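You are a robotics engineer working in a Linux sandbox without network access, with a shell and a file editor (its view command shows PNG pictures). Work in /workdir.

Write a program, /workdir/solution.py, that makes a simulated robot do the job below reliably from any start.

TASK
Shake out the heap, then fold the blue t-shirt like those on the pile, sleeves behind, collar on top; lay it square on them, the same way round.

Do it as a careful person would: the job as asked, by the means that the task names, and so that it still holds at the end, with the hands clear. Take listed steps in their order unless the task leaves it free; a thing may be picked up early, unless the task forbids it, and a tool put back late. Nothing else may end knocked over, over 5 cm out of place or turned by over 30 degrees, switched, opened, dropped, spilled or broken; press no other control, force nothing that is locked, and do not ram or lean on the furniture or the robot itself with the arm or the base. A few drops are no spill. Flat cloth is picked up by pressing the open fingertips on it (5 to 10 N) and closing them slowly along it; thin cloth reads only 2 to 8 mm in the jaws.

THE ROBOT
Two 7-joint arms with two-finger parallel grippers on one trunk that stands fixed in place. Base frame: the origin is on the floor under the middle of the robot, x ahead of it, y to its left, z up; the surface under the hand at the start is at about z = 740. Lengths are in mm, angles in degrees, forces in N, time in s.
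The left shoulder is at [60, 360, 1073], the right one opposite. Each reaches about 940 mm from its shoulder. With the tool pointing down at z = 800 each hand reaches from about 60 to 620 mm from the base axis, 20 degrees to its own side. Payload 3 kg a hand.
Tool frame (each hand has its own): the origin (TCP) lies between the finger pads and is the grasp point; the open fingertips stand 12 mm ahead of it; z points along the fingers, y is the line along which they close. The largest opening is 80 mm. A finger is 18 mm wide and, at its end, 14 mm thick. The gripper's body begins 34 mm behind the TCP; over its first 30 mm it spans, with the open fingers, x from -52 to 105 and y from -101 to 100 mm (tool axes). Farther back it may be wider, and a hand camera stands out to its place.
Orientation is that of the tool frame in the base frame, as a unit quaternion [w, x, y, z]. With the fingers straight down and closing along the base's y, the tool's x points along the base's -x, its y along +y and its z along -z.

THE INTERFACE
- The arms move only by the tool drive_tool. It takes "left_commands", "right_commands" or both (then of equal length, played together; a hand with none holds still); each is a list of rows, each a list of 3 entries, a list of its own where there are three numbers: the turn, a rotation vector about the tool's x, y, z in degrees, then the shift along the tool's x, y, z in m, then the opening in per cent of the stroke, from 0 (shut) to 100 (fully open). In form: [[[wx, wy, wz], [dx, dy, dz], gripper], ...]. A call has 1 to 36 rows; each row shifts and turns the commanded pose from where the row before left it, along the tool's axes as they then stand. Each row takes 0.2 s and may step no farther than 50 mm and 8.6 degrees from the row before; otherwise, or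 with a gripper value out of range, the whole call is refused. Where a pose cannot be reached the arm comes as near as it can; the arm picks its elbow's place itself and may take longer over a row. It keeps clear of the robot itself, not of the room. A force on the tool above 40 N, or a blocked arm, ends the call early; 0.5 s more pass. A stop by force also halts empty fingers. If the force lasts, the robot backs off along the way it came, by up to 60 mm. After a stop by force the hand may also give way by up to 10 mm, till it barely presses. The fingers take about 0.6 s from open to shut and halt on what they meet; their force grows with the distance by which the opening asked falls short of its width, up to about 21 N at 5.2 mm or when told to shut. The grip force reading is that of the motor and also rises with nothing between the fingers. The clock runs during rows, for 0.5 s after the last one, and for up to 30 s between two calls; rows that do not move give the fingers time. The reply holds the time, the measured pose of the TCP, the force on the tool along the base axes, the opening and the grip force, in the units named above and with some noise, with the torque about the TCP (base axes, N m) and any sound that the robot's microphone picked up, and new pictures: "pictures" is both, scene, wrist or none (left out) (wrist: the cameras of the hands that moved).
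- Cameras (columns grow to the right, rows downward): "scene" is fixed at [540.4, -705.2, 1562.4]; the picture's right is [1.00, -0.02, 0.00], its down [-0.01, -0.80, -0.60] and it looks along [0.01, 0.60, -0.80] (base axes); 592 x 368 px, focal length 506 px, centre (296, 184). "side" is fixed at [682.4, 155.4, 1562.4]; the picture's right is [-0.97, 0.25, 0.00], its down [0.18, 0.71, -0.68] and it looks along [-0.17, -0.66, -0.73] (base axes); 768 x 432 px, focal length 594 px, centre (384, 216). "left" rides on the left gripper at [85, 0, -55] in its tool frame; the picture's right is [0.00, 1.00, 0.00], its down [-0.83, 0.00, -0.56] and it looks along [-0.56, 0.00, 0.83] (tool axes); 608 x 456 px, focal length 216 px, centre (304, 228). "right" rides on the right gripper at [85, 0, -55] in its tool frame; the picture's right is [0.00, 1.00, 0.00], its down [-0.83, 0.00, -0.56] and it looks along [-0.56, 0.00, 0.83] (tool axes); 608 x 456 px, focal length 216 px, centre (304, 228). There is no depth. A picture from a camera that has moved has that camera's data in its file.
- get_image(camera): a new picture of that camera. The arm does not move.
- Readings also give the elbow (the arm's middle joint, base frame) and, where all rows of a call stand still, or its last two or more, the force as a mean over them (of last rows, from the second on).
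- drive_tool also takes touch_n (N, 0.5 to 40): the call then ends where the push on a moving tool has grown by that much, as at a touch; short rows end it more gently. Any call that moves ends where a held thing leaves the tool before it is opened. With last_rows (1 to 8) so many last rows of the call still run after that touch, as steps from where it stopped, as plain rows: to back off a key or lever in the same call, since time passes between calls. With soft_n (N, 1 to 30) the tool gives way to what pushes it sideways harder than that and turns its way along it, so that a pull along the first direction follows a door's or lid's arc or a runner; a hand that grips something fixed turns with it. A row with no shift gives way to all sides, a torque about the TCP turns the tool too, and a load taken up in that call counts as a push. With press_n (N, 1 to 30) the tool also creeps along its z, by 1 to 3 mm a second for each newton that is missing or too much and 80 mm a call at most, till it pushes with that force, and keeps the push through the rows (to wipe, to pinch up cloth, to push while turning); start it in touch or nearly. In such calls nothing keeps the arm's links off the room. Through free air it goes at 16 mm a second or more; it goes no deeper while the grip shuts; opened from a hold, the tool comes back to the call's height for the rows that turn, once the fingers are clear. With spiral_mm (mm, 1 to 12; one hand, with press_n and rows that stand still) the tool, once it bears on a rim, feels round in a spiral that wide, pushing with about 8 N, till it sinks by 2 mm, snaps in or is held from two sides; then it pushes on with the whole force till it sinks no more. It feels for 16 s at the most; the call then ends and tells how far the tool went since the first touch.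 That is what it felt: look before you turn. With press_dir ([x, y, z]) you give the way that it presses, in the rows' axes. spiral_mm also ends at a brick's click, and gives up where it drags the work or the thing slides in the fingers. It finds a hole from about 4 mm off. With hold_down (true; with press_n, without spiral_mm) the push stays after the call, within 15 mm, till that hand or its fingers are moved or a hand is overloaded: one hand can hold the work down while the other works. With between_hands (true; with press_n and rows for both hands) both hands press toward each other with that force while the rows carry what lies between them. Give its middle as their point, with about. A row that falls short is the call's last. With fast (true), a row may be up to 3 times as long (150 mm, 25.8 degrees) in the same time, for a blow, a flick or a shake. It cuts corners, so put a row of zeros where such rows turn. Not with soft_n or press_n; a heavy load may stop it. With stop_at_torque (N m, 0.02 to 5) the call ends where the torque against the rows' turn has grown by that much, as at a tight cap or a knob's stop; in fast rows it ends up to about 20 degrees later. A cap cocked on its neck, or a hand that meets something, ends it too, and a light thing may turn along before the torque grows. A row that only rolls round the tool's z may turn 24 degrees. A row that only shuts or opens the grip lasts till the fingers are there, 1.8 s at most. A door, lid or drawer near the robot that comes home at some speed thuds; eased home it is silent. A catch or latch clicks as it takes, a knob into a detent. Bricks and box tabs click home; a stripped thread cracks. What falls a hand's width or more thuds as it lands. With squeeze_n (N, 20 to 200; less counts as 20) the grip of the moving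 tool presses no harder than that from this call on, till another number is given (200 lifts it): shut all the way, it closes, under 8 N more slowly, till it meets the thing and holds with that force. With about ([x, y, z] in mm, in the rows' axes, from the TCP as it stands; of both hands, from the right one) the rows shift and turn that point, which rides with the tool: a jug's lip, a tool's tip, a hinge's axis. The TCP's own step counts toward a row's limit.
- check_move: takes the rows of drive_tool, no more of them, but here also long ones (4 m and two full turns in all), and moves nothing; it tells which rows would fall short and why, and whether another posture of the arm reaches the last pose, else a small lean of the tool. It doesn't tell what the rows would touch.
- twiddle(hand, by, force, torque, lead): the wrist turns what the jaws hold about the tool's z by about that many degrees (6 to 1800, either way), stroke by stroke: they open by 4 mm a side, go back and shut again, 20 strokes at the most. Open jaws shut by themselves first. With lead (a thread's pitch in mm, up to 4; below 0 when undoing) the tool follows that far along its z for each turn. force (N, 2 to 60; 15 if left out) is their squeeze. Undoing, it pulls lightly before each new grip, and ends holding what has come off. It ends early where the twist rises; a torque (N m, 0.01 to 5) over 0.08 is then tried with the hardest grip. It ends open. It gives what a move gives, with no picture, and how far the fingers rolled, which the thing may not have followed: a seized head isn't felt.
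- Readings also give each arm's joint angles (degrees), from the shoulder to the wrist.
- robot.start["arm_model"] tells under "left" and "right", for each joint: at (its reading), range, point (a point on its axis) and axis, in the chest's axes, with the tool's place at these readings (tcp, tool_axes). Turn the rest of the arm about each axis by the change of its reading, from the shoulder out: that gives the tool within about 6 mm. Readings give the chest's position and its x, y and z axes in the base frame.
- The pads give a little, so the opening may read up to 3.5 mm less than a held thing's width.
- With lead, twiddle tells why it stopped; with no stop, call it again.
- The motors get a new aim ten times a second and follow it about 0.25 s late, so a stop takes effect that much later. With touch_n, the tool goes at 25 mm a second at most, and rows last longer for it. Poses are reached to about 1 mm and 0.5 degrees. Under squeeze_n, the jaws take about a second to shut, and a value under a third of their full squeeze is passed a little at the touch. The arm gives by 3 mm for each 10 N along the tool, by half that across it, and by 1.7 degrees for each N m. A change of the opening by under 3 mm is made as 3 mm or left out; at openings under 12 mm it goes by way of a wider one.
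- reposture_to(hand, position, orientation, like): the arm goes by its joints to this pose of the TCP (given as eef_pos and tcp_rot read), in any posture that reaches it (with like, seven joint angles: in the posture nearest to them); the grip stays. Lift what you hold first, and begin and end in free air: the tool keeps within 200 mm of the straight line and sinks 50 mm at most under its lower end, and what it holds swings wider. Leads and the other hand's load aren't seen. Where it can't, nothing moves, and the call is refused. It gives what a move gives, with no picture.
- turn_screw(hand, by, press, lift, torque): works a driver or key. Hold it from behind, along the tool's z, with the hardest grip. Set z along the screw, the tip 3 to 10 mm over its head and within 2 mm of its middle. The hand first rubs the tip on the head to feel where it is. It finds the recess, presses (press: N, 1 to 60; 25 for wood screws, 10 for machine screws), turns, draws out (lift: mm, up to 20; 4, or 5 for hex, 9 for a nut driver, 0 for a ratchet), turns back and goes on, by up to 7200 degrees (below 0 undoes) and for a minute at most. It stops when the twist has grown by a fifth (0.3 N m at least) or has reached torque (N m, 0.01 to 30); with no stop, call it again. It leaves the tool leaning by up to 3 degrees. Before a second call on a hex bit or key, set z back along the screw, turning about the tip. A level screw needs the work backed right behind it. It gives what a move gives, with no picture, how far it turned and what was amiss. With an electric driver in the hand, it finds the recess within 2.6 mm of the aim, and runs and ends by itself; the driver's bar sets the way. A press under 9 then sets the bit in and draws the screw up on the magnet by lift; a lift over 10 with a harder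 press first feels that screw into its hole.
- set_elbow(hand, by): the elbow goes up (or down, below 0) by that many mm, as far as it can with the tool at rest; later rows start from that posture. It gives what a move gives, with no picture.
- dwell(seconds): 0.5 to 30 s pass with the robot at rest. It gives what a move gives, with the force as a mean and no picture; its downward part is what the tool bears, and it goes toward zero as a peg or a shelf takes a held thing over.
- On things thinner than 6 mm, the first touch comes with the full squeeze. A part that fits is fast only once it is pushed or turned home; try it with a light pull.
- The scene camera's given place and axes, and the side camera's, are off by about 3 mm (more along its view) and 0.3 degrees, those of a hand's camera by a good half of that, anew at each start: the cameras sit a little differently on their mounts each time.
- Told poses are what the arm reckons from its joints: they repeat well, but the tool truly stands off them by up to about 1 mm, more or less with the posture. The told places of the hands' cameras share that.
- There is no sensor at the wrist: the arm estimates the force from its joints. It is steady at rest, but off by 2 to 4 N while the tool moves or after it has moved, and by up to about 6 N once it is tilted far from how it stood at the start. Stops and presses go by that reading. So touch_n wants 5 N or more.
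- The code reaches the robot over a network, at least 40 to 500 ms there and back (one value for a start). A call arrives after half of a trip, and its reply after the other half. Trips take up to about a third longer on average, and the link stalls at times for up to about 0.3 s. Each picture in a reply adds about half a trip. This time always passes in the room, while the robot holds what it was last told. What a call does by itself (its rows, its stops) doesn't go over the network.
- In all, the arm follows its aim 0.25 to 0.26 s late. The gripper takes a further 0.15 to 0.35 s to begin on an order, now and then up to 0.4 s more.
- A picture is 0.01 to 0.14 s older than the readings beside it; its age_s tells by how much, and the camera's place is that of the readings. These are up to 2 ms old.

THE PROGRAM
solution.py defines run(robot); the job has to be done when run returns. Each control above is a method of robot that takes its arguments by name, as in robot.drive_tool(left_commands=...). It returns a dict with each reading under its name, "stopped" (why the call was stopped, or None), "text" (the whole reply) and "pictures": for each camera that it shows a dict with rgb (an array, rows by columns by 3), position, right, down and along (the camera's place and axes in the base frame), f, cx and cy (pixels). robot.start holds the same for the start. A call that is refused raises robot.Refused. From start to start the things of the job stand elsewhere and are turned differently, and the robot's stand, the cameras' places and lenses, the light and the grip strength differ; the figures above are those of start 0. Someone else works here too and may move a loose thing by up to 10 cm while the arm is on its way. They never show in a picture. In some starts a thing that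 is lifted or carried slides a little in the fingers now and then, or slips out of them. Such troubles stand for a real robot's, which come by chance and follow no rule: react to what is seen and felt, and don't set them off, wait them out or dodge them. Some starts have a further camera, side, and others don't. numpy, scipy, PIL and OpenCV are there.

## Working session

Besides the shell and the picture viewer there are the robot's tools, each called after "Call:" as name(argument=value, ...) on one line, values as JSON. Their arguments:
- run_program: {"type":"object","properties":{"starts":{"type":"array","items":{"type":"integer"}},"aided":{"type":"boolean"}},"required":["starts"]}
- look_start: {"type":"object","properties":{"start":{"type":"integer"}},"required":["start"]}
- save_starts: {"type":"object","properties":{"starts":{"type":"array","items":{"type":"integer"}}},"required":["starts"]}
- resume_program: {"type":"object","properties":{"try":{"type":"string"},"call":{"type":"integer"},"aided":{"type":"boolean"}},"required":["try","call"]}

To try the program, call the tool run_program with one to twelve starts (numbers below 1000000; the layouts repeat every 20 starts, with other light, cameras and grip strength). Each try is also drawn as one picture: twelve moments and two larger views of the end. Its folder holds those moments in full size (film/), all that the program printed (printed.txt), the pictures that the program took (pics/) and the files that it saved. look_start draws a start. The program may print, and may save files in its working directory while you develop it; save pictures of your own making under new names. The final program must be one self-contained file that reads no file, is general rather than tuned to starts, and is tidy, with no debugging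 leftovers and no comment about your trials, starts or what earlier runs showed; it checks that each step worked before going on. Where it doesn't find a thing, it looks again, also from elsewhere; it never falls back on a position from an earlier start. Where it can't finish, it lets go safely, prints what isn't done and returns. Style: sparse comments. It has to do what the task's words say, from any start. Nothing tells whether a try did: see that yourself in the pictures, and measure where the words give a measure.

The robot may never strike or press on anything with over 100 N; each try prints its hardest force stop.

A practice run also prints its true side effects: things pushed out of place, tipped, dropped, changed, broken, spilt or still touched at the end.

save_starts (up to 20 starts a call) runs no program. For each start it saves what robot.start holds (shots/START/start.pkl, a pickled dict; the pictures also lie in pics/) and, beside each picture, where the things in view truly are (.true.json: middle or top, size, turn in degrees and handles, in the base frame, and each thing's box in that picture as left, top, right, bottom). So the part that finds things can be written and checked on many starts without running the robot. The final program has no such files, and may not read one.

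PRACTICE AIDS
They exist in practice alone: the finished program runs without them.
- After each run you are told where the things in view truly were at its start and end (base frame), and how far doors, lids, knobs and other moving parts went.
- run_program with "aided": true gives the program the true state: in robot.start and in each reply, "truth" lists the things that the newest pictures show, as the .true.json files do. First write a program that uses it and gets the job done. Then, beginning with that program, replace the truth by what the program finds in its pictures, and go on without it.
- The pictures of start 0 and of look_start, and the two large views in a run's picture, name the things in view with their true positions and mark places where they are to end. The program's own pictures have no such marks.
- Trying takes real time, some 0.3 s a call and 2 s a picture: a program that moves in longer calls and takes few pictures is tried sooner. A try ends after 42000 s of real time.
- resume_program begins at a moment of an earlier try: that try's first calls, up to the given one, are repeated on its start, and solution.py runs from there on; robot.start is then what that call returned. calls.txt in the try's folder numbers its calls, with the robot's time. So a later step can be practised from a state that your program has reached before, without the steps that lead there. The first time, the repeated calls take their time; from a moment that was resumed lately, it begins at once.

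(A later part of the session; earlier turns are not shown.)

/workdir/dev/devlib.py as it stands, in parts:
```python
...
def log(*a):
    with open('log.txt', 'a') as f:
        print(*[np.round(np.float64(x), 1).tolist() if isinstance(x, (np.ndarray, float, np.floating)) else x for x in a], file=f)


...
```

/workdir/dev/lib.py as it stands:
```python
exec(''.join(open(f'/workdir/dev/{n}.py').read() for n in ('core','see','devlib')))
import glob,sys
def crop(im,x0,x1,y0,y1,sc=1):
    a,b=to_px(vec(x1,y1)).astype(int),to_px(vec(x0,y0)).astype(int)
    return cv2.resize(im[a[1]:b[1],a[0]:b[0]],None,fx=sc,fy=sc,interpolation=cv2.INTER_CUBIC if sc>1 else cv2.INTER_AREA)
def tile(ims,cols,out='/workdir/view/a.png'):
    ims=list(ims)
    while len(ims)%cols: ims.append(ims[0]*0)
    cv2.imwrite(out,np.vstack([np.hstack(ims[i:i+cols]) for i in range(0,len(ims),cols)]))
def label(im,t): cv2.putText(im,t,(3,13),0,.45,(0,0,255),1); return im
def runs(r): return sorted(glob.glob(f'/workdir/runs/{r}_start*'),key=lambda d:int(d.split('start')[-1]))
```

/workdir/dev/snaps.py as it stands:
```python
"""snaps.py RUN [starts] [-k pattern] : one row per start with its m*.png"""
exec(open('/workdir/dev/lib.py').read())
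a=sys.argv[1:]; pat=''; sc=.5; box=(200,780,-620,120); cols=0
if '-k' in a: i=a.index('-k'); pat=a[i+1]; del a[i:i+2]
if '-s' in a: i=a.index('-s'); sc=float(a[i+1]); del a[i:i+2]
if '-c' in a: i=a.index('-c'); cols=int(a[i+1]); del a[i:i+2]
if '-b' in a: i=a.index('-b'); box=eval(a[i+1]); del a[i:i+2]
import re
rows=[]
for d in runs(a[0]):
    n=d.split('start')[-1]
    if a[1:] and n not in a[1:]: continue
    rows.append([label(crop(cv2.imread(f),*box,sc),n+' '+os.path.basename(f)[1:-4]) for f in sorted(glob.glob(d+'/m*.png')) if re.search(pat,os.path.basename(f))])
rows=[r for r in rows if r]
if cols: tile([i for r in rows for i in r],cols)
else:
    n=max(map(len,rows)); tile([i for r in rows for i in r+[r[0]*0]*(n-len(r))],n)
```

```bash
cd /workdir; python3 dev/snaps.py 007 240 261 282 303 324 366 -k 'flat|hemfold|side|half|end' -s 0.8 -b '(250,780,-500,60)'; ls runs/007_start324 runs/007_start324/pics | head -80
```

```text
runs/007_start324:
calls.txt
film
film.png
log.txt
m01_layout.png
m02_heap.png
m03_dragged.png
m04_layout.png
m05_flat.png
m06_side.png
m07_side.png
m08_half.png
m09_end.png
pics
printed.txt
solution.py

runs/007_start324/pics:
000_left.json
000_left.png
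000_right.json
000_right.png
000_scene.json
000_scene.png
000_side.json
000_side.png
001_left.json
001_left.png
001_right.json
001_right.png
002_left.json
002_left.png
002_right.json
002_right.png
003_right.json
003_right.png
014_left.json
014_left.png
016_left.json
016_left.png
029_left.json
029_left.png
029_right.json
029_right.png
030_left.json
030_left.png
030_right.json
030_right.png
040_left.json
040_left.png
040_right.json
040_right.png
044_left.json
044_left.png
044_right.json
044_right.png
046_right.json
046_right.png
055_left.json
055_left.png
055_right.json
055_right.png
056_right.json
056_right.png
064_left.json
064_left.png
064_right.json
064_right.png
065_right.json
065_right.png
073_left.json
073_left.png
073_right.json
073_right.png
075_right.json
075_right.png
084_left.json
084_left.png
084_right.json
```

View /workdir/view/a.png

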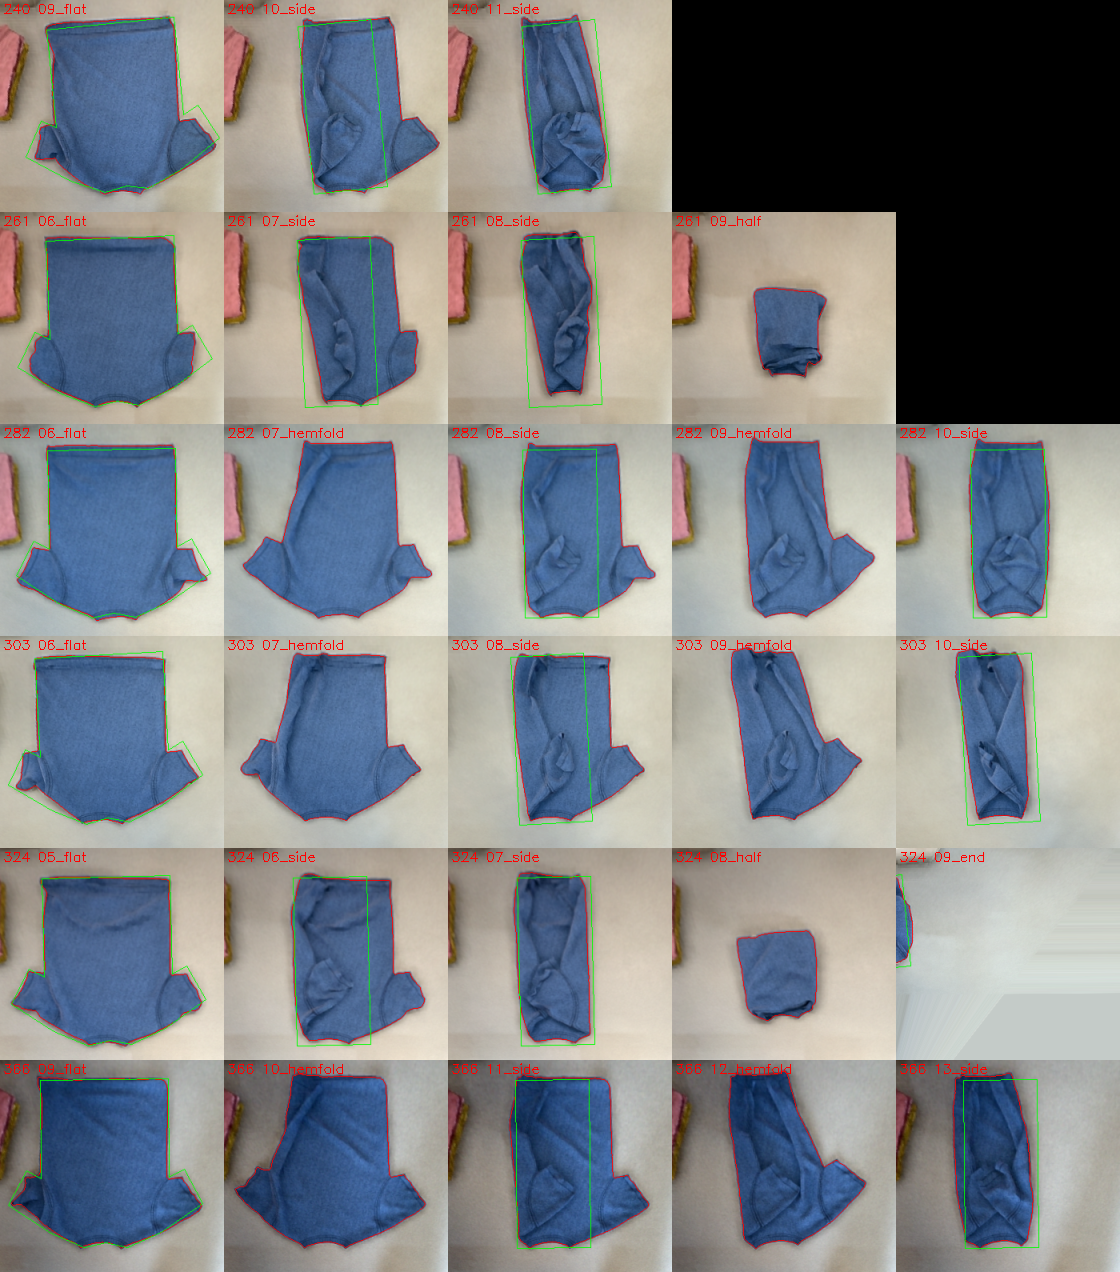

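View /workdir/runs/007_start324/film.png

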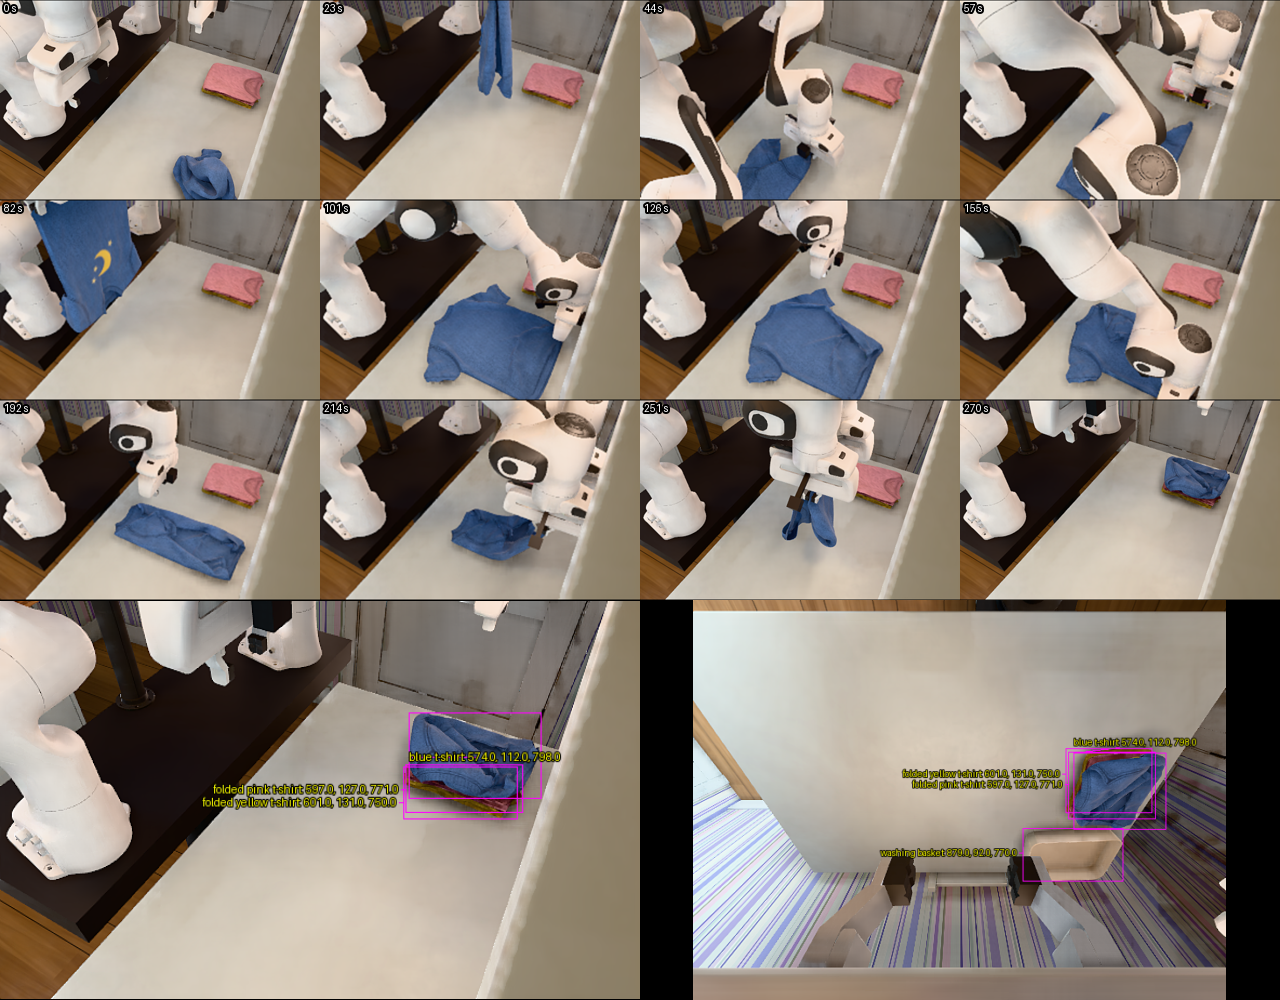

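```bash
cd /workdir; f(){ echo "== $1"; awk -v s="$2" '$0 ~ s {p=1} p' runs/007_start$1/log.txt | grep -v 'TEXT \["\(left\|right\) joints' | sed 's/ real [0-9]*//' | cut -c1-260; }; f 240 ^strip; f 366 ^strip; f 303 ^strip; f 324 ^strip; f 261 ^pack
```

```text
== 240
strip [520.7, -223.3] 8.1 453.0 179.1 3.7
  #91 [272.5] n=16 l [310, -177, 857, -82, 0, 0] err [-2, 0, 1] gap 31.9 j3 46 F [0, 1, 0] | r [333, -326, 856, 98, -12, 0] err [0, 0, 0] gap 31.9 j3 -65 F [0, 0, 0]  
shift 4.6
shift 5.0
  #92 [274.6] n=6 l [312, -177, 762, -82, 0, 0] err [0, 0, 0] gap 31.9 j3 36 F [0, 2, 0] | r [333, -326, 761, 99, -4, 24] err [1, 0, 0] gap 31.9 j3 -133 F [-1, 1, 0]  
  #   truth [[[711, -172, 758], [712, -223, 759], [436, -222, 757], [459, -262, 747]], [308, -243, 743], 775]
  #93 [276.1] n=4 l [312, -178, 757, -82, 0, 0] err [0, -1, -5] gap 31.9 j3 36 F [-1, 3, 7] | r [333, -324, 757, 98, -3, 24] err [0, 2, -4] gap 31.9 j3 -135 F [-2, -2, 8] {'press_n': 8} 
  #94 [277.7] n=4 l [312, -178, 757, -82, 0, 0] err [0, 0, 0] gap 31.9 j3 36 F [0, 3, 7] | r [333, -324, 757, 99, -3, 24] err [0, 0, 0] gap 31.9 j3 -135 F [-2, -2, 8] {'press_n': 8} 
  #95 [280.0] n=5 l [314, -178, 757, -82, 0, 0] err [2, 0, 0] gap 0.0 j3 36 F [3, 0, 6] | r [333, -324, 757, 98, -3, 24] err [0, 0, 0] gap 2.8 j3 -135 F [0, 0, 9]  
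  #   truth [[[701, -171, 758], [703, -219, 760], [423, -222, 757], [448, -261, 747]], [304, -248, 745], 774]
MISHAP the cloth is not in the jaws
== 366
strip [530.0, -179.5] 5.1 435.6 183.9 3.7
  #91 [284.4] n=15 l [331, -122, 855, -85, 0, 0] err [-1, 0, -1] gap 32.5 j3 32 F [0, 1, 3] | r [344, -272, 856, 95, -6, 0] err [-1, 0, 0] gap 32.2 j3 -5 F [0, 0, -2]  
shift 1.0
shift 3.0
  #92 [286.2] n=5 l [332, -122, 761, -85, 0, 0] err [0, 0, 0] gap 32.5 j3 23 F [-1, 0, 2] | r [346, -270, 761, 95, 0, 0] err [0, 1, 0] gap 32.2 j3 5 F [0, 0, -2]  
  #   truth [[[720, -144, 760], [706, -200, 750], [463, -165, 757], [447, -231, 755]], [325, -202, 742], 776]
  #93 [287.6] n=4 l [333, -122, 757, -85, 0, 0] err [0, 0, -4] gap 32.5 j3 23 F [-1, 0, 4] | r [346, -271, 756, 95, 0, 0] err [0, 0, -5] gap 31.9 j3 6 F [-2, -1, 8] {'press_n': 8} 
  #   truth [[[720, -144, 760], [706, -200, 750], [463, -167, 757], [446, -233, 755]], [325, -202, 742], 775]
  #94 [289.0] n=4 l [333, -122, 756, -85, 0, 0] err [0, 0, 0] gap 32.2 j3 22 F [-1, 1, 7] | r [346, -271, 756, 95, 0, 0] err [0, 0, 0] gap 31.9 j3 6 F [-2, -1, 7] {'press_n': 8} 
  #95 [295.4] n=5 l [334, -122, 756, -85, 0, 0] err [1, 0, 0] gap 0.0 j3 23 F [1, 1, 8] | r [348, -270, 756, 95, 1, 0] err [2, 0, 0] gap 5.3 j3 6 F [1, 0, 8]  
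  #   truth [[[712, -150, 757], [699, -200, 750], [452, -167, 756], [436, -234, 754]], [318, -208, 743], 776]
MISHAP the cloth is not in the jaws
== 303
strip [536.0, -187.6] 5.4 434.2 151.9 9.9
  #72 [222.2] n=15 l [340, -131, 855, -84, 0, 0] err [2, 0, -1] gap 32.3 j3 36 F [1, 1, 0] | r [353, -280, 856, 95, -6, 0] err [1, 1, 0] gap 32.3 j3 -75 F [0, 1, 2]  
shift 3.4
shift 3.0
  #73 [225.5] n=5 l [340, -131, 762, -85, 0, 0] err [1, 0, 0] gap 32.3 j3 26 F [-1, 1, 1] | r [353, -280, 762, 96, 0, 0] err [0, 0, 0] gap 32.3 j3 5 F [-2, 1, 0]  
  #   truth [[[713, -161, 748], [686, -174, 747], [461, -184, 771], [449, -222, 751]], [326, -203, 743], 780]
  #74 [226.9] n=4 l [339, -130, 752, -85, 0, 0] err [-1, 0, -9] gap 32.3 j3 26 F [0, 0, 1] | r [353, -280, 754, 96, 0, 0] err [0, 0, -7] gap 32.1 j3 6 F [-3, 1, 6] {'press_n': 8} 
  #   truth [[[713, -161, 748], [686, -174, 747], [462, -185, 771], [449, -223, 752]], [326, -203, 743], 780]
  #75 [228.3] n=4 l [339, -130, 752, -85, 0, 0] err [0, 0, 0] gap 32.1 j3 26 F [-3, 3, 8] | r [353, -280, 754, 96, 0, 0] err [0, 0, 0] gap 31.9 j3 6 F [-4, 1, 10] {'press_n': 8} 
  #76 [229.4] n=5 l [340, -131, 752, -85, 0, 0] err [1, -1, 0] gap 7.3 j3 26 F [-1, 0, 0] | r [354, -280, 755, 96, 1, 0] err [1, 0, 1] gap 1.5 j3 7 F [-1, 1, 2]  stopped in row 1 (left hand): the force on the tool passed its limit at 40 N (the readings are fro
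  #   truth [[[706, -167, 748], [680, -180, 747], [452, -188, 771], [438, -226, 752]], [317, -203, 742], 780]
MISHAP the move was stopped: stopped in row 1 (left hand): the force on the tool passed its limit at 40 N (the readings are from after the stop); the commanded pose is now the measured one
== 324
strip [507.0, -200.3] 2.9 431.1 176.7 3.0
  #62 [199.8] n=15 l [688, -117, 857, -87, 0, -3] err [-2, -1, -1] gap 35.5 j3 34 F [-1, 0, 0] | r [697, -266, 858, 93, 0, 0] err [-1, 0, 0] gap 36.4 j3 0 F [-1, 3, 0]  
shift 1.0
shift 3.0
  #63 [202.2] n=5 l [690, -116, 764, -87, 0, 0] err [0, 0, 1] gap 35.5 j3 54 F [-1, 1, 1] | r [699, -265, 763, 93, 0, 0] err [1, 0, 0] gap 36.4 j3 -0 F [0, 2, 2]  
  #   truth [[[676, -168, 756], [668, -209, 757], [394, -148, 762], [434, -261, 752]], [302, -210, 742], 771]
  #64 [203.5] n=4 l [691, -116, 757, -87, 0, 0] err [0, 0, -7] gap 35.5 j3 54 F [-1, 1, 4] | r [699, -265, 758, 93, 0, 0] err [0, 0, -5] gap 36.6 j3 0 F [0, 2, 4] {'press_n': 8} 
  #   truth [[[675, -164, 755], [668, -209, 756], [394, -148, 762], [434, -261, 752]], [302, -210, 742], 771]
  #65 [204.9] n=4 l [691, -116, 756, -87, 0, 0] err [0, 0, -1] gap 35.7 j3 54 F [-1, 1, 8] | r [699, -265, 758, 93, 0, 0] err [0, 0, -1] gap 36.7 j3 0 F [-2, 2, 8] {'press_n': 8} 
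  #   truth [[[675, -163, 755], [669, -209, 756], [395, -148, 762], [434, -261, 752]], [302, -210, 742], 771]
  #66 [211.2] n=5 l [691, -117, 756, -87, 0, 0] err [0, -1, 0] gap 7.7 j3 54 F [-4, 0, 9] | r [700, -265, 758, 93, 0, 0] err [0, 0, 1] gap 3.7 j3 -0 F [0, 2, 7]  
  #   truth [[[678, -165, 757], [678, -208, 757], [409, -149, 762], [445, -261, 752]], [312, -210, 742], 776]
  #67 [213.6] n=9 l [641, -118, 959, -88, 0, 0] err [1, 0, -5] gap 4.4 j3 61 F [0, 0, -1] | r [646, -268, 960, 93, 0, 0] err [-2, 0, -4] gap 3.6 j3 1 F [0, 2, 0]  
  #   truth [[[633, -178, 952], [638, -207, 922], [463, -146, 762], [500, -256, 753]], [366, -208, 742], 970]
neck -153.7 -3.4 -215.5
  #68 [216.8] n=12 l [397, -136, 777, -87, 0, 0] err [-1, -2, 1] gap 4.4 j3 58 F [0, 0, 1] | r [406, -283, 776, 93, 0, 0] err [0, 1, 0] gap 3.6 j3 1 F [1, 2, 2]  
  #   truth [[[394, -197, 773], [412, -232, 752], [449, -145, 750], [495, -254, 752]], [363, -208, 742], 788]
  #69 [221.0] n=14 l [362, -138, 887, -87, 0, 0] err [0, 0, 0] gap 49.5 j3 70 F [-1, 0, -1] | r [370, -286, 887, 93, 0, 0] err [-1, -1, 0] gap 49.6 j3 1 F [1, 3, -2]  
  #   truth [[[361, -197, 754], [410, -233, 753], [451, -144, 751], [496, -254, 751]], [363, -208, 742], 780]
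  #70 [224.5] n=15 l [430, 280, 1121, -50, 8, -10] err [0, 0, 1] gap 49.5 j3 128 F [-2, 1, 0] | r [400, -299, 1180, 0, 0, 0] err [0, 1, 0] gap 49.6 j3 14 F [0, 3, 0]  
  #reposture left [63.6, -56.0, -44.8, 147.7, -34.0, 68.1, -9.6] 231.0
pack [461.8, -207.9] 4.8 218.0 184.4 6.9
  #72 [235.7] n=15 l [389, -138, 861, -85, 0, 0] err [0, 1, -1] gap 43.5 j3 -11 F [-1, 1, 0] | r [400, -287, 862, 94, 0, 0] err [-2, 2, 0] gap 43.5 j3 1 F [1, 3, -1]  
shift 3.0
shift 3.4
  #73 [237.4] n=5 l [389, -139, 767, -85, 5, 0] err [0, 0, 0] gap 43.5 j3 -11 F [-2, 0, 2] | r [402, -289, 768, 95, 5, 1] err [1, -1, 1] gap 43.5 j3 -3 F [-2, 2, 1]  
  #   truth [[[359, -195, 755], [410, -233, 753], [451, -144, 749], [495, -254, 751]], [363, -208, 742], 781]
  #74 [238.8] n=4 l [390, -140, 761, -85, 5, 0] err [0, -1, -6] gap 43.5 j3 -11 F [-2, 0, 3] | r [402, -289, 762, 95, 5, 1] err [-1, 0, -6] gap 43.5 j3 -3 F [-1, 0, 2] {'press_n': 8} 
  #   truth [[[360, -194, 756], [410, -233, 753], [451, -145, 748], [495, -254, 751]], [363, -208, 742], 781]
  #75 [240.1] n=4 l [390, -140, 759, -85, 5, 0] err [1, 0, -2] gap 43.5 j3 -11 F [-3, 2, 6] | r [402, -289, 759, 95, 5, 1] err [0, 0, -3] gap 43.5 j3 -3 F [-2, 0, 5] {'press_n': 8} 
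  #   truth [[[360, -194, 757], [410, -233, 753], [451, -145, 748], [495, -254, 751]], [363, -208, 742], 781]
  #76 [241.5] n=4 l [390, -140, 759, -85, 5, 0] err [0, 0, 0] gap 43.5 j3 -11 F [-3, 2, 9] | r [402, -289, 759, 95, 5, 1] err [0, 0, 0] gap 43.5 j3 -3 F [-3, 0, 7] {'press_n': 8} 
  #   truth [[[360, -194, 758], [410, -233, 753], [451, -145, 748], [495, -254, 751]], [364, -208, 742], 781]
  #77 [247.9] n=5 l [391, -140, 760, -85, 5, 0] err [1, 0, 1] gap 7.8 j3 -11 F [0, 1, 8] | r [404, -289, 759, 95, 5, 1] err [2, 0, 0] gap 7.8 j3 -3 F [0, 2, 11]  
  #   truth [[[366, -167, 773], [404, -233, 753], [444, -146, 749], [488, -256, 751]], [367, -209, 753], 782]
  #78 [250.7] n=11 l [499, -129, 1015, -85, 0, 0] err [0, 0, -5] gap 7.1 j3 13 F [-2, 0, -2] | r [511, -280, 1016, 95, 0, 0] err [0, 0, -4] gap 7.0 j3 4 F [0, 2, -1]  
  #   truth [[[474, -159, 1020], [500, -223, 990], [483, -173, 885], [527, -261, 898]], [472, -316, 930], 1033]
  #79 [254.0] n=13 l [417, 188, 989, -85, 0, 0] err [1, 0, -1] gap 7.1 j3 3 F [-1, -1, 0] | r [430, 39, 989, 96, 0, 0] err [0, 1, -1] gap 7.0 j3 25 F [1, 2, 0]  
  #   truth [[[392, 158, 994], [420, 95, 963], [402, 145, 859], [446, 57, 871]], [407, 0, 900], 1006]
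  #80 [257.5] n=14 l [650, 211, 811, -84, 0, 0] err [0, 0, -1] gap 7.1 j3 12 F [-2, 0, 0] | r [664, 61, 812, 96, 0, 0] err [-1, 0, 0] gap 7.1 j3 15 F [-1, 2, 2]  
  #   truth [[[626, 180, 817], [652, 116, 801], [542, 157, 787], [563, 76, 802]], [585, 23, 806], 842]
  #81 [266.5] n=14 l [680, 214, 923, -84, 0, 0] err [-1, 0, 0] gap 50.2 j3 34 F [-1, -1, 0] | r [694, 65, 921, 96, 0, 0] err [0, 1, -1] gap 50.2 j3 16 F [0, 3, 0]  
  #   truth [[[706, 162, 797], [655, 120, 800], [542, 157, 787], [561, 76, 802]], [582, 22, 806], 840]
  #82 [270.2] n=16 l [571, 128, 1080, 0, 0, 0] err [0, -1, 0] gap 50.2 j3 32 F [-1, 0, 0] | r [400, -301, 1180, 0, 0, 0] err [0, -1, 0] gap 50.2 j3 5 F [-1, 2, 0]  
top [7.0, -7.3] 2.6 254.5 192.1 5.6
== 261
pack [480.2, -228.6] 1.6 222.6 153.6 20.8
  #85 [281.5] n=15 l [408, -155, 862, -88, 0, 0] err [-1, 0, 0] gap 44.2 j3 -10 F [1, 0, 2] | r [412, -306, 862, 91, 0, 0] err [0, 0, 0] gap 43.6 j3 -11 F [2, 2, 1]  
shift 6.2
shift 3.4
  #86 [283.6] n=5 l [409, -156, 767, -89, 5, 0] err [0, 0, 0] gap 44.2 j3 -6 F [0, 1, 0] | r [414, -306, 768, 92, 5, 0] err [1, 0, 1] gap 43.6 j3 1 F [2, 0, 1]  
  #   truth [[[401, -234, 757], [411, -285, 748], [479, -241, 758], [500, -242, 749]], [377, -229, 742], 790]
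  #87 [285.3] n=4 l [410, -156, 755, -89, 5, 0] err [0, 0, -12] gap 44.5 j3 -6 F [-1, 3, 5] | r [414, -305, 762, 92, 5, 0] err [0, 0, -6] gap 43.6 j3 1 F [1, 1, 2] {'press_n': 8} 
  #   truth [[[400, -234, 757], [411, -285, 747], [479, -241, 758], [500, -242, 749]], [377, -229, 742], 790]
  #88 [286.9] n=4 l [411, -156, 755, -89, 5, 0] err [2, -1, 0] gap 43.9 j3 -6 F [0, 2, 7] | r [414, -306, 757, 92, 5, 0] err [0, 0, -5] gap 43.6 j3 2 F [2, 3, 2] {'press_n': 8} 
  #   truth [[[400, -234, 757], [411, -286, 747], [479, -241, 758], [500, -242, 749]], [377, -229, 742], 791]
  #89 [288.6] n=4 l [411, -156, 755, -89, 5, 0] err [0, 0, 0] gap 43.9 j3 -5 F [0, 2, 8] | r [414, -306, 755, 92, 5, 0] err [0, 0, -2] gap 43.6 j3 2 F [0, 2, 7] {'press_n': 8} 
  #   truth [[[400, -234, 756], [411, -286, 746], [479, -241, 758], [499, -242, 749]], [377, -229, 742], 792]
  #90 [290.3] n=4 l [411, -156, 755, -89, 5, 0] err [0, 0, 0] gap 43.9 j3 -5 F [0, 2, 8] | r [414, -306, 755, 92, 5, 0] err [0, 0, 0] gap 43.6 j3 2 F [0, 2, 7] {'press_n': 8} 
  #91 [293.1] n=5 l [408, -157, 753, -89, 5, 0] err [-3, -1, -2] gap 0.0 j3 -6 F [-6, 1, 8] | r [416, -305, 755, 92, 5, 0] err [1, 1, 0] gap 4.3 j3 2 F [1, 1, 5]  
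  #   truth [[[394, -228, 755], [400, -279, 745], [472, -241, 758], [493, -244, 749]], [371, -221, 742], 797]
MISHAP the cloth is not in the jaws
```

```bash
cd /workdir; python3 dev/snaps.py 007 282 324 431 387 479 408 -k 'side|half|end' -s 1.1 -b '(250,860,-420,-20)' -c 6; cp view/a.png view/b.png; ls runs/007_start324/pics/*scene.png runs/007_start324/pics/*side.png runs/007_start431/pics/*scene.png; tail -n 25 runs/007_start324/calls.txt | cut -c1-200
```

```text
runs/007_start324/pics/000_scene.png
runs/007_start324/pics/000_side.png
runs/007_start324/pics/105_scene.png
runs/007_start324/pics/106_scene.png
runs/007_start324/pics/107_scene.png
runs/007_start431/pics/000_scene.png
runs/007_start431/pics/121_scene.png
runs/007_start431/pics/122_scene.png
runs/007_start431/pics/123_scene.png
58 175.4 s drive_tool
59 178.8 s drive_tool
60 192.0 s drive_tool
61 194.8 s drive_tool
62 199.8 s drive_tool
63 202.2 s drive_tool
64 203.5 s drive_tool
65 204.9 s drive_tool
66 211.2 s drive_tool
67 213.6 s drive_tool
68 216.8 s drive_tool
69 221.0 s drive_tool
70 224.5 s drive_tool
71 231.0 s reposture_to
72 235.7 s drive_tool
73 237.4 s drive_tool
74 238.8 s drive_tool
75 240.1 s drive_tool
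76 241.5 s drive_tool
77 247.9 s drive_tool
78 250.7 s drive_tool
79 254.0 s drive_tool
80 257.5 s drive_tool
81 266.5 s drive_tool
82 270.2 s drive_tool
```

View /workdir/view/b.png

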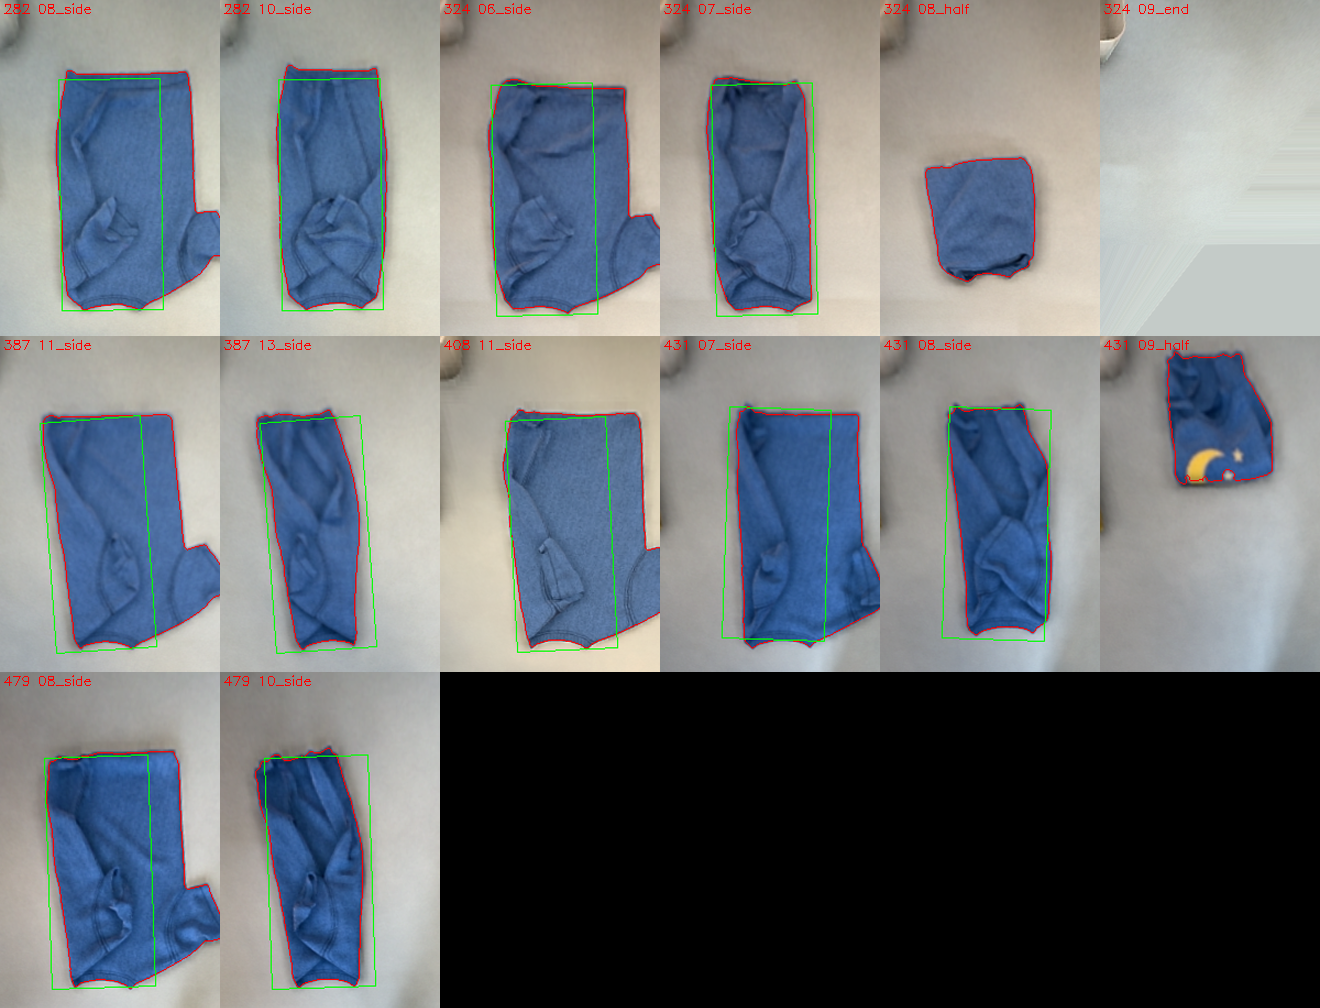

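```bash
cd /workdir; f(){ echo "== $1"; awk -v s="$2" '$0 ~ s {p=1} p' runs/007_start$1/log.txt | grep -v 'TEXT \["\(left\|right\) joints' | sed 's/ real [0-9]*//' | cut -c1-250; }; f 431 ^strip | head -24; f 282 ^strip; python3 - <<'E'
import cv2,numpy as np,glob
fs=sorted(glob.glob('/workdir/runs/007_start324/pics/10[567]_scene.png'))
cv2.imwrite('/workdir/view/a.png',np.hstack([cv2.resize(cv2.imread(f)[0:260,150:450],None,fx=1.5,fy=1.5,interpolation=cv2.INTER_CUBIC) for f in fs]))
E
```

```text
== 431
strip [528.3, -243.8] 4.7 420.0 160.6 7.5
  #76 [243.3] n=15 l [340, -185, 857, -85, 0, 0] err [2, -1, 1] gap 32.2 j3 133 F [0, 0, 0] | r [350, -335, 856, 95, -9, 0] err [-1, -1, 0] gap 31.8 j3 -48 F [0, 0, 0]  
shift 3.0
shift 3.0
  #77 [246.6] n=5 l [340, -184, 805, -85, 0, 0] err [1, 0, 44] gap 32.2 j3 156 F [1, 1, 1] | r [351, -334, 793, 94, -3, 0] err [0, -1, 32] gap 31.8 j3 -136 F [0, 0, 2]  
     TEXT ['left hand out of reach, approached as far as the arm can: row 3 (row 3: the arm would meet the other arm; short by 12.0 mm and 0.0 degrees)', "left joints allow a turn about the tool's z of: [170.0, -150.0]", "right joints allow a turn ab
  #78 [247.9] n=3 l [340, -184, 761, -85, 0, 0] err [1, 0, 0] gap 32.2 j3 153 F [1, 0, 1] | r [350, -334, 761, 95, 0, 0] err [-1, 0, 0] gap 31.8 j3 -158 F [-1, -1, 2]  
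  #   truth [[[697, -204, 756], [717, -257, 751], [437, -205, 765], [468, -237, 754]], [328, -246, 742], 778]
  #79 [249.3] n=4 l [340, -185, 756, -85, 1, 0] err [0, -1, -4] gap 32.2 j3 153 F [1, 2, 8] | r [350, -334, 758, 95, 0, 0] err [0, 0, -4] gap 31.8 j3 -159 F [-1, 0, 3] {'press_n': 8} 
  #   truth [[[697, -204, 756], [717, -257, 751], [436, -205, 766], [468, -237, 754]], [328, -246, 742], 778]
  #80 [250.7] n=4 l [340, -185, 756, -85, 1, 0] err [0, 0, 0] gap 32.2 j3 153 F [0, 1, 6] | r [351, -334, 757, 95, 0, 0] err [0, 0, -1] gap 31.5 j3 -159 F [-1, -1, 7] {'press_n': 8} 
  #81 [257.1] n=5 l [341, -185, 757, -85, 0, -1] err [2, 0, 0] gap 4.5 j3 152 F [2, 1, 8] | r [351, -334, 757, 95, 0, 0] err [0, 0, 0] gap 2.4 j3 -157 F [1, 0, 7]  
  #   truth [[[697, -204, 757], [717, -257, 751], [428, -208, 766], [458, -236, 754]], [328, -244, 745], 778]
  #82 [259.2] n=20 l [348, -183, 813, -85, 0, 0] err [-367, -30, 35] gap 3.8 j3 154 F [2, 1, 0] | r [360, -332, 809, 95, -2, 0] err [-367, -30, 31] gap 2.4 j3 -108 F [0, -1, 1]  
     TEXT ["right hand out of reach, approached as far as the arm can: row 3 (row 3: the arm can't take that pose from this posture; short by 5.0 mm and 0.0 degrees)", "left joints allow a turn about the tool's z of: [170.0, 0.0]", "right joints allo
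  #   truth [[[697, -204, 757], [717, -257, 751], [428, -208, 766], [458, -237, 754]], [340, -241, 801], 813]
  #83 [262.0] n=11 l [715, -154, 777, -85, 12, -12] err [0, 0, -1] gap 3.8 j3 142 F [0, 0, 0] | r [727, -303, 778, 96, 0, 0] err [0, 0, 0] gap 2.4 j3 -133 F [-1, -1, 0]  
  #   truth [[[798, -201, 757], [816, -253, 751], [640, -194, 751], [619, -224, 770]], [707, -212, 772], 788]
  #84 [266.2] n=14 l [740, -150, 889, -84, 15, -12] err [0, 1, 1] gap 50.0 j3 137 F [1, 1, 0] | r [752, -301, 888, 96, 0, 0] err [0, 0, 0] gap 50.4 j3 -126 F [-1, 0, 1]  
  #   truth [[[799, -201, 757], [817, -253, 751], [639, -194, 752], [616, -225, 769]], [705, -213, 775], 789]
  #85 [270.2] n=16 l [430, 279, 1121, -50, 8, -10] err [0, -1, 1] gap 50.0 j3 35 F [1, 0, 0] | r [399, -300, 1179, 0, 0, 0] err [-1, 0, -1] gap 50.4 j3 -29 F [-1, -1, 2]  
pack [717.4, -230.8] 11.9 255.2 171.4 10.1
  #86 [274.5] n=16 l [594, -179, 862, -78, 0, 0] err [1, 1, 0] gap 44.1 j3 134 F [0, 1, 1] | r [622, -326, 861, 102, -1, 0] err [-1, 2, -1] gap 44.4 j3 -118 F [-1, 1, 2]  
== 282
strip [521.0, -222.9] 0.9 444.5 192.5 4.0
  #73 [274.1] n=16 l [714, -144, 857, -89, 9, -9] err [-1, 0, -1] gap 35.3 j3 25 F [2, -1, 0] | r [718, -294, 858, 91, 0, 0] err [1, 0, 0] gap 36.0 j3 9 F [0, -1, -1]  
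shift 3.0
shift 5.0
  #74 [276.6] n=5 l [715, -145, 763, -89, 1, -28] err [0, -1, 0] gap 35.3 j3 37 F [2, -2, 1] | r [717, -295, 763, 91, 0, 0] err [0, 0, 0] gap 36.0 j3 8 F [1, 0, -1]  
  #   truth [[[710, -196, 752], [721, -241, 751], [435, -183, 763], [441, -248, 753]], [309, -224, 742], 773]
  #75 [278.3] n=4 l [716, -149, 758, -89, 0, -28] err [1, -4, -5] gap 35.3 j3 37 F [1, 1, 6] | r [718, -294, 754, 91, 0, 0] err [1, 1, -9] gap 36.4 j3 8 F [-3, 0, 9] {'press_n': 8} 
  #   truth [[[711, -206, 754], [720, -242, 755], [435, -183, 763], [441, -248, 753]], [309, -224, 742], 773]
  #76 [280.1] n=4 l [716, -150, 758, -89, 0, -28] err [0, 0, 0] gap 35.7 j3 37 F [1, 2, 8] | r [718, -294, 754, 91, 0, 0] err [0, 0, 0] gap 36.4 j3 8 F [-2, -1, 9] {'press_n': 8} 
  #   truth [[[711, -207, 754], [720, -242, 755], [435, -183, 763], [441, -248, 753]], [309, -224, 742], 773]
  #77 [286.9] n=5 l [716, -151, 758, -89, 0, -28] err [-1, -2, 0] gap 7.0 j3 37 F [0, -1, 8] | r [718, -294, 754, 91, 0, 0] err [0, 0, 0] gap 2.8 j3 8 F [0, 1, 9]  
  #   truth [[[719, -209, 754], [729, -252, 763], [450, -189, 763], [456, -253, 753]], [322, -229, 742], 771]
  #78 [289.6] n=9 l [665, -146, 959, -89, 0, -3] err [0, 0, -5] gap 3.8 j3 26 F [2, -2, -1] | r [667, -295, 958, 91, 0, 0] err [0, 1, -6] gap 2.8 j3 12 F [-1, 1, -1]  
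  #   truth [[[656, -202, 952], [662, -250, 967], [509, -177, 763], [520, -241, 753]], [385, -222, 743], 967]
neck -148.2 4.2 -222.3
  #79 [293.5] n=12 l [419, -145, 778, -89, 0, 0] err [-1, 1, 2] gap 3.8 j3 25 F [2, -4, 1] | r [422, -295, 774, 91, 0, 0] err [0, 0, -2] gap 2.8 j3 5 F [2, 2, 0]  
  #   truth [[[404, -199, 767], [405, -256, 770], [501, -177, 760], [516, -240, 753]], [382, -222, 743], 782]
  #80 [298.6] n=14 l [384, -144, 887, -89, 0, 0] err [0, 1, -1] gap 50.0 j3 32 F [1, -1, 0] | r [388, -296, 888, 91, 0, 0] err [0, 0, 1] gap 49.7 j3 17 F [0, 0, -1]  
  #   truth [[[391, -205, 744], [388, -259, 749], [503, -177, 759], [517, -240, 753]], [382, -223, 744], 782]
  #81 [302.5] n=15 l [432, 278, 1121, -50, 8, -10] err [2, -2, 1] gap 50.0 j3 7 F [2, -1, -1] | r [400, -301, 1180, 0, 0, 0] err [0, -1, 0] gap 49.7 j3 24 F [1, 0, 0]  
TIME UP
```

View /workdir/view/a.png

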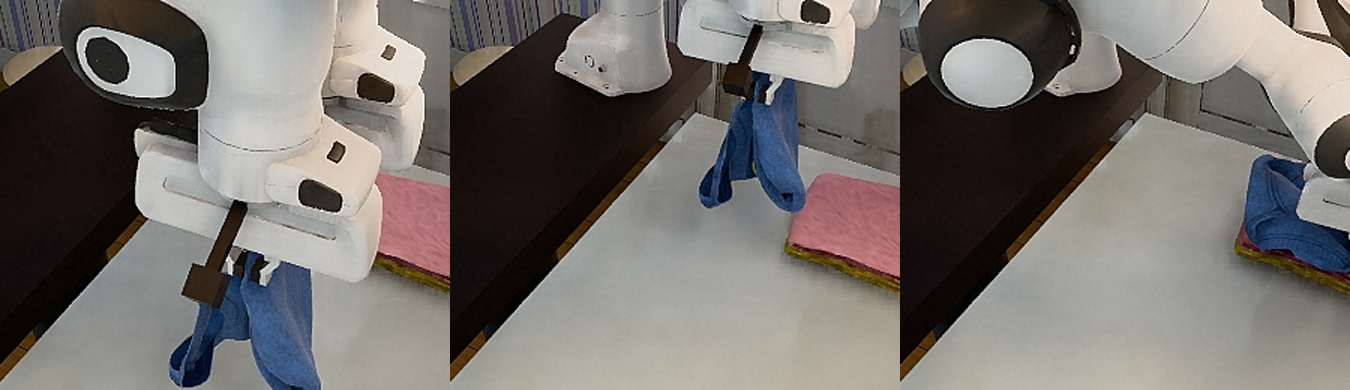

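```bash
cd /workdir; cat > dev/j3.py <<'E'
import sys,glob,re
for d in sorted(glob.glob(f'/workdir/runs/{sys.argv[1]}_start*')):
    last={'l':(0,None),'r':(0,None)}
    out=[]
    for l in open(d+'/log.txt'):
        if '#reposture' in l:
            h=l.split()[1][0]; j=float(l.split(',')[2]); out.append(f'REP {h} {j:.0f}'); last[h]=(j,last[h][1])
        for m in re.finditer(r' ([lr]) (\[[^\]]*\]) err \[[^\]]*\] gap [\d.]+ j3 (-?\d+)',l):
            h,p,j=m[1],eval(m[2]),int(m[3])
            if abs(j)>60 and abs(j)-abs(last[h][0])>25: out.append(f'{h} {last[h][0]:.0f}@{last[h][1] and last[h][1][:4]}->{j}@{p}')
            last[h]=(j,p)
    print(d[-3:],'\n    '.join(out))
E
python3 dev/j3.py 007; cat dev/kin.py; python3 -c "
import pickle;s=pickle.load(open('/workdir/shots/0/start.pkl','rb'));print(s['arm_model']['right'])"
```

```text
240 r -18@[399, -299, 1180, 0]->-65@[333, -326, 856, 98, -12, 0]
    r -65@[333, -326, 856, 98]->-133@[333, -326, 761, 99, -4, 24]
261 l 65@[373, -163, 888, -84]->129@[431, 279, 1121, -50, 8, -10]
    REP l -37
282 
303 r -26@[400, -302, 1179, 0]->-75@[353, -280, 856, 95, -6, 0]
324 l 70@[362, -138, 887, -87]->128@[430, 280, 1121, -50, 8, -10]
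    REP l -45
345 
366 l 23@[430, 281, 1118, -50]->114@[307, -57, 853, -9, 0, 0]
387 l 21@[430, 280, 1119, -50]->114@[314, -33, 855, -12, 0, 0]
408 l 22@[428, 279, 1120, -50]->118@[309, -86, 854, -10, 0, 0]
431 l 26@[430, 280, 1121, -50]->133@[340, -185, 857, -85, 0, 0]
    r -48@[350, -335, 856, 95]->-136@[351, -334, 793, 94, -3, 0]
    l 35@[430, 279, 1121, -50]->134@[594, -179, 862, -78, 0, 0]
    r -29@[399, -300, 1179, 0]->-118@[622, -326, 861, 102, -1, 0]
456 
479 r 25@[399, -299, 1179, 0]->67@[433, -406, 854, -88, 0, 0]
import pickle
_S=pickle.load(open('/workdir/shots/0/start.pkl','rb'))
def fk(h,q,M=_S['arm_model']):
    m=M[h]; R=np.eye(3); t=np.zeros(3); pts=[];ax=[]
    for j in range(7):
        a=R@np.array(m['axis'][j]); p=R@np.array(m['point'][j])+t; pts.append(p); ax.append(a)
        Q=Rot.from_rotvec(a*np.radians(q[j]-m['at'][j])).as_matrix()
        R=Q@R; t=Q@(t-p)+p
    o=np.array([0,0,1073.])
    return R@np.array(m['tcp'])+t+o, R@np.array(m['tool_axes']).T, np.array(pts)+o, np.array(ax)
def ik(h,p,r,q0=None):
    m=_S['arm_model'][h]; q=np.array(m['at'] if q0 is None else q0,float); lim=np.array(m['range'])
    for it in range(80):
        c,R,pts,ax=fk(h,q)
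        e=np.r_[p-c,200*(r*Rot.from_matrix(R).inv()).as_rotvec()]
        if np.linalg.norm(e)<.5: break
        J=np.vstack([np.cross(ax,c-pts).T,200*ax.T])
        n=np.linalg.norm(e); e*=min(1,80/n)
        q=np.clip(q+np.degrees(J.T@np.linalg.solve(J@J.T+300*np.eye(6),e)),lim[:,0],lim[:,1])
    c,R,pts,ax=fk(h,q)
    return q,np.linalg.norm(p-c),np.degrees((r*Rot.from_matrix(R).inv()).magnitude())
{'at': [-19.87, -34.37, -1.68, 146.67, -0.91, 67.63, -20.96], 'range': [[-164.0, 164.0], [-99.0, 99.0], [-164.0, 164.0], [6.0, 174.0], [-164.0, 164.0], [-33.0, 179.0], [-209.0, 119.0]], 'point': [[60.0, -360.0, 0.0], [60.0, -360.0, 0.0], [-107.8, -299.4, 260.8], [-44.6, -324.8, 307.4], [316.1, -463.8, 237.9], [316.1, -463.8, 237.9], [398.5, -495.1, 131.0]], 'axis': [[0.0, 0.0, 1.0], [0.3398, 0.9405, 0.0], [-0.531, 0.1919, 0.8254], [0.3625, 0.9319, 0.0165], [0.8645, -0.3295, -0.3796], [0.3569, 0.9342, 0.0018], [0.0016, 0.0013, -1.0]], 'slides': [False, False, False, False, False, False, False], 'tcp': [398.6, -495.0, 31.0], 'tool_axes': [[-1.0, -0.001, -0.0016], [-0.001, 1.0, 0.0013], [0.0016, 0.0013, -1.0]]}
```

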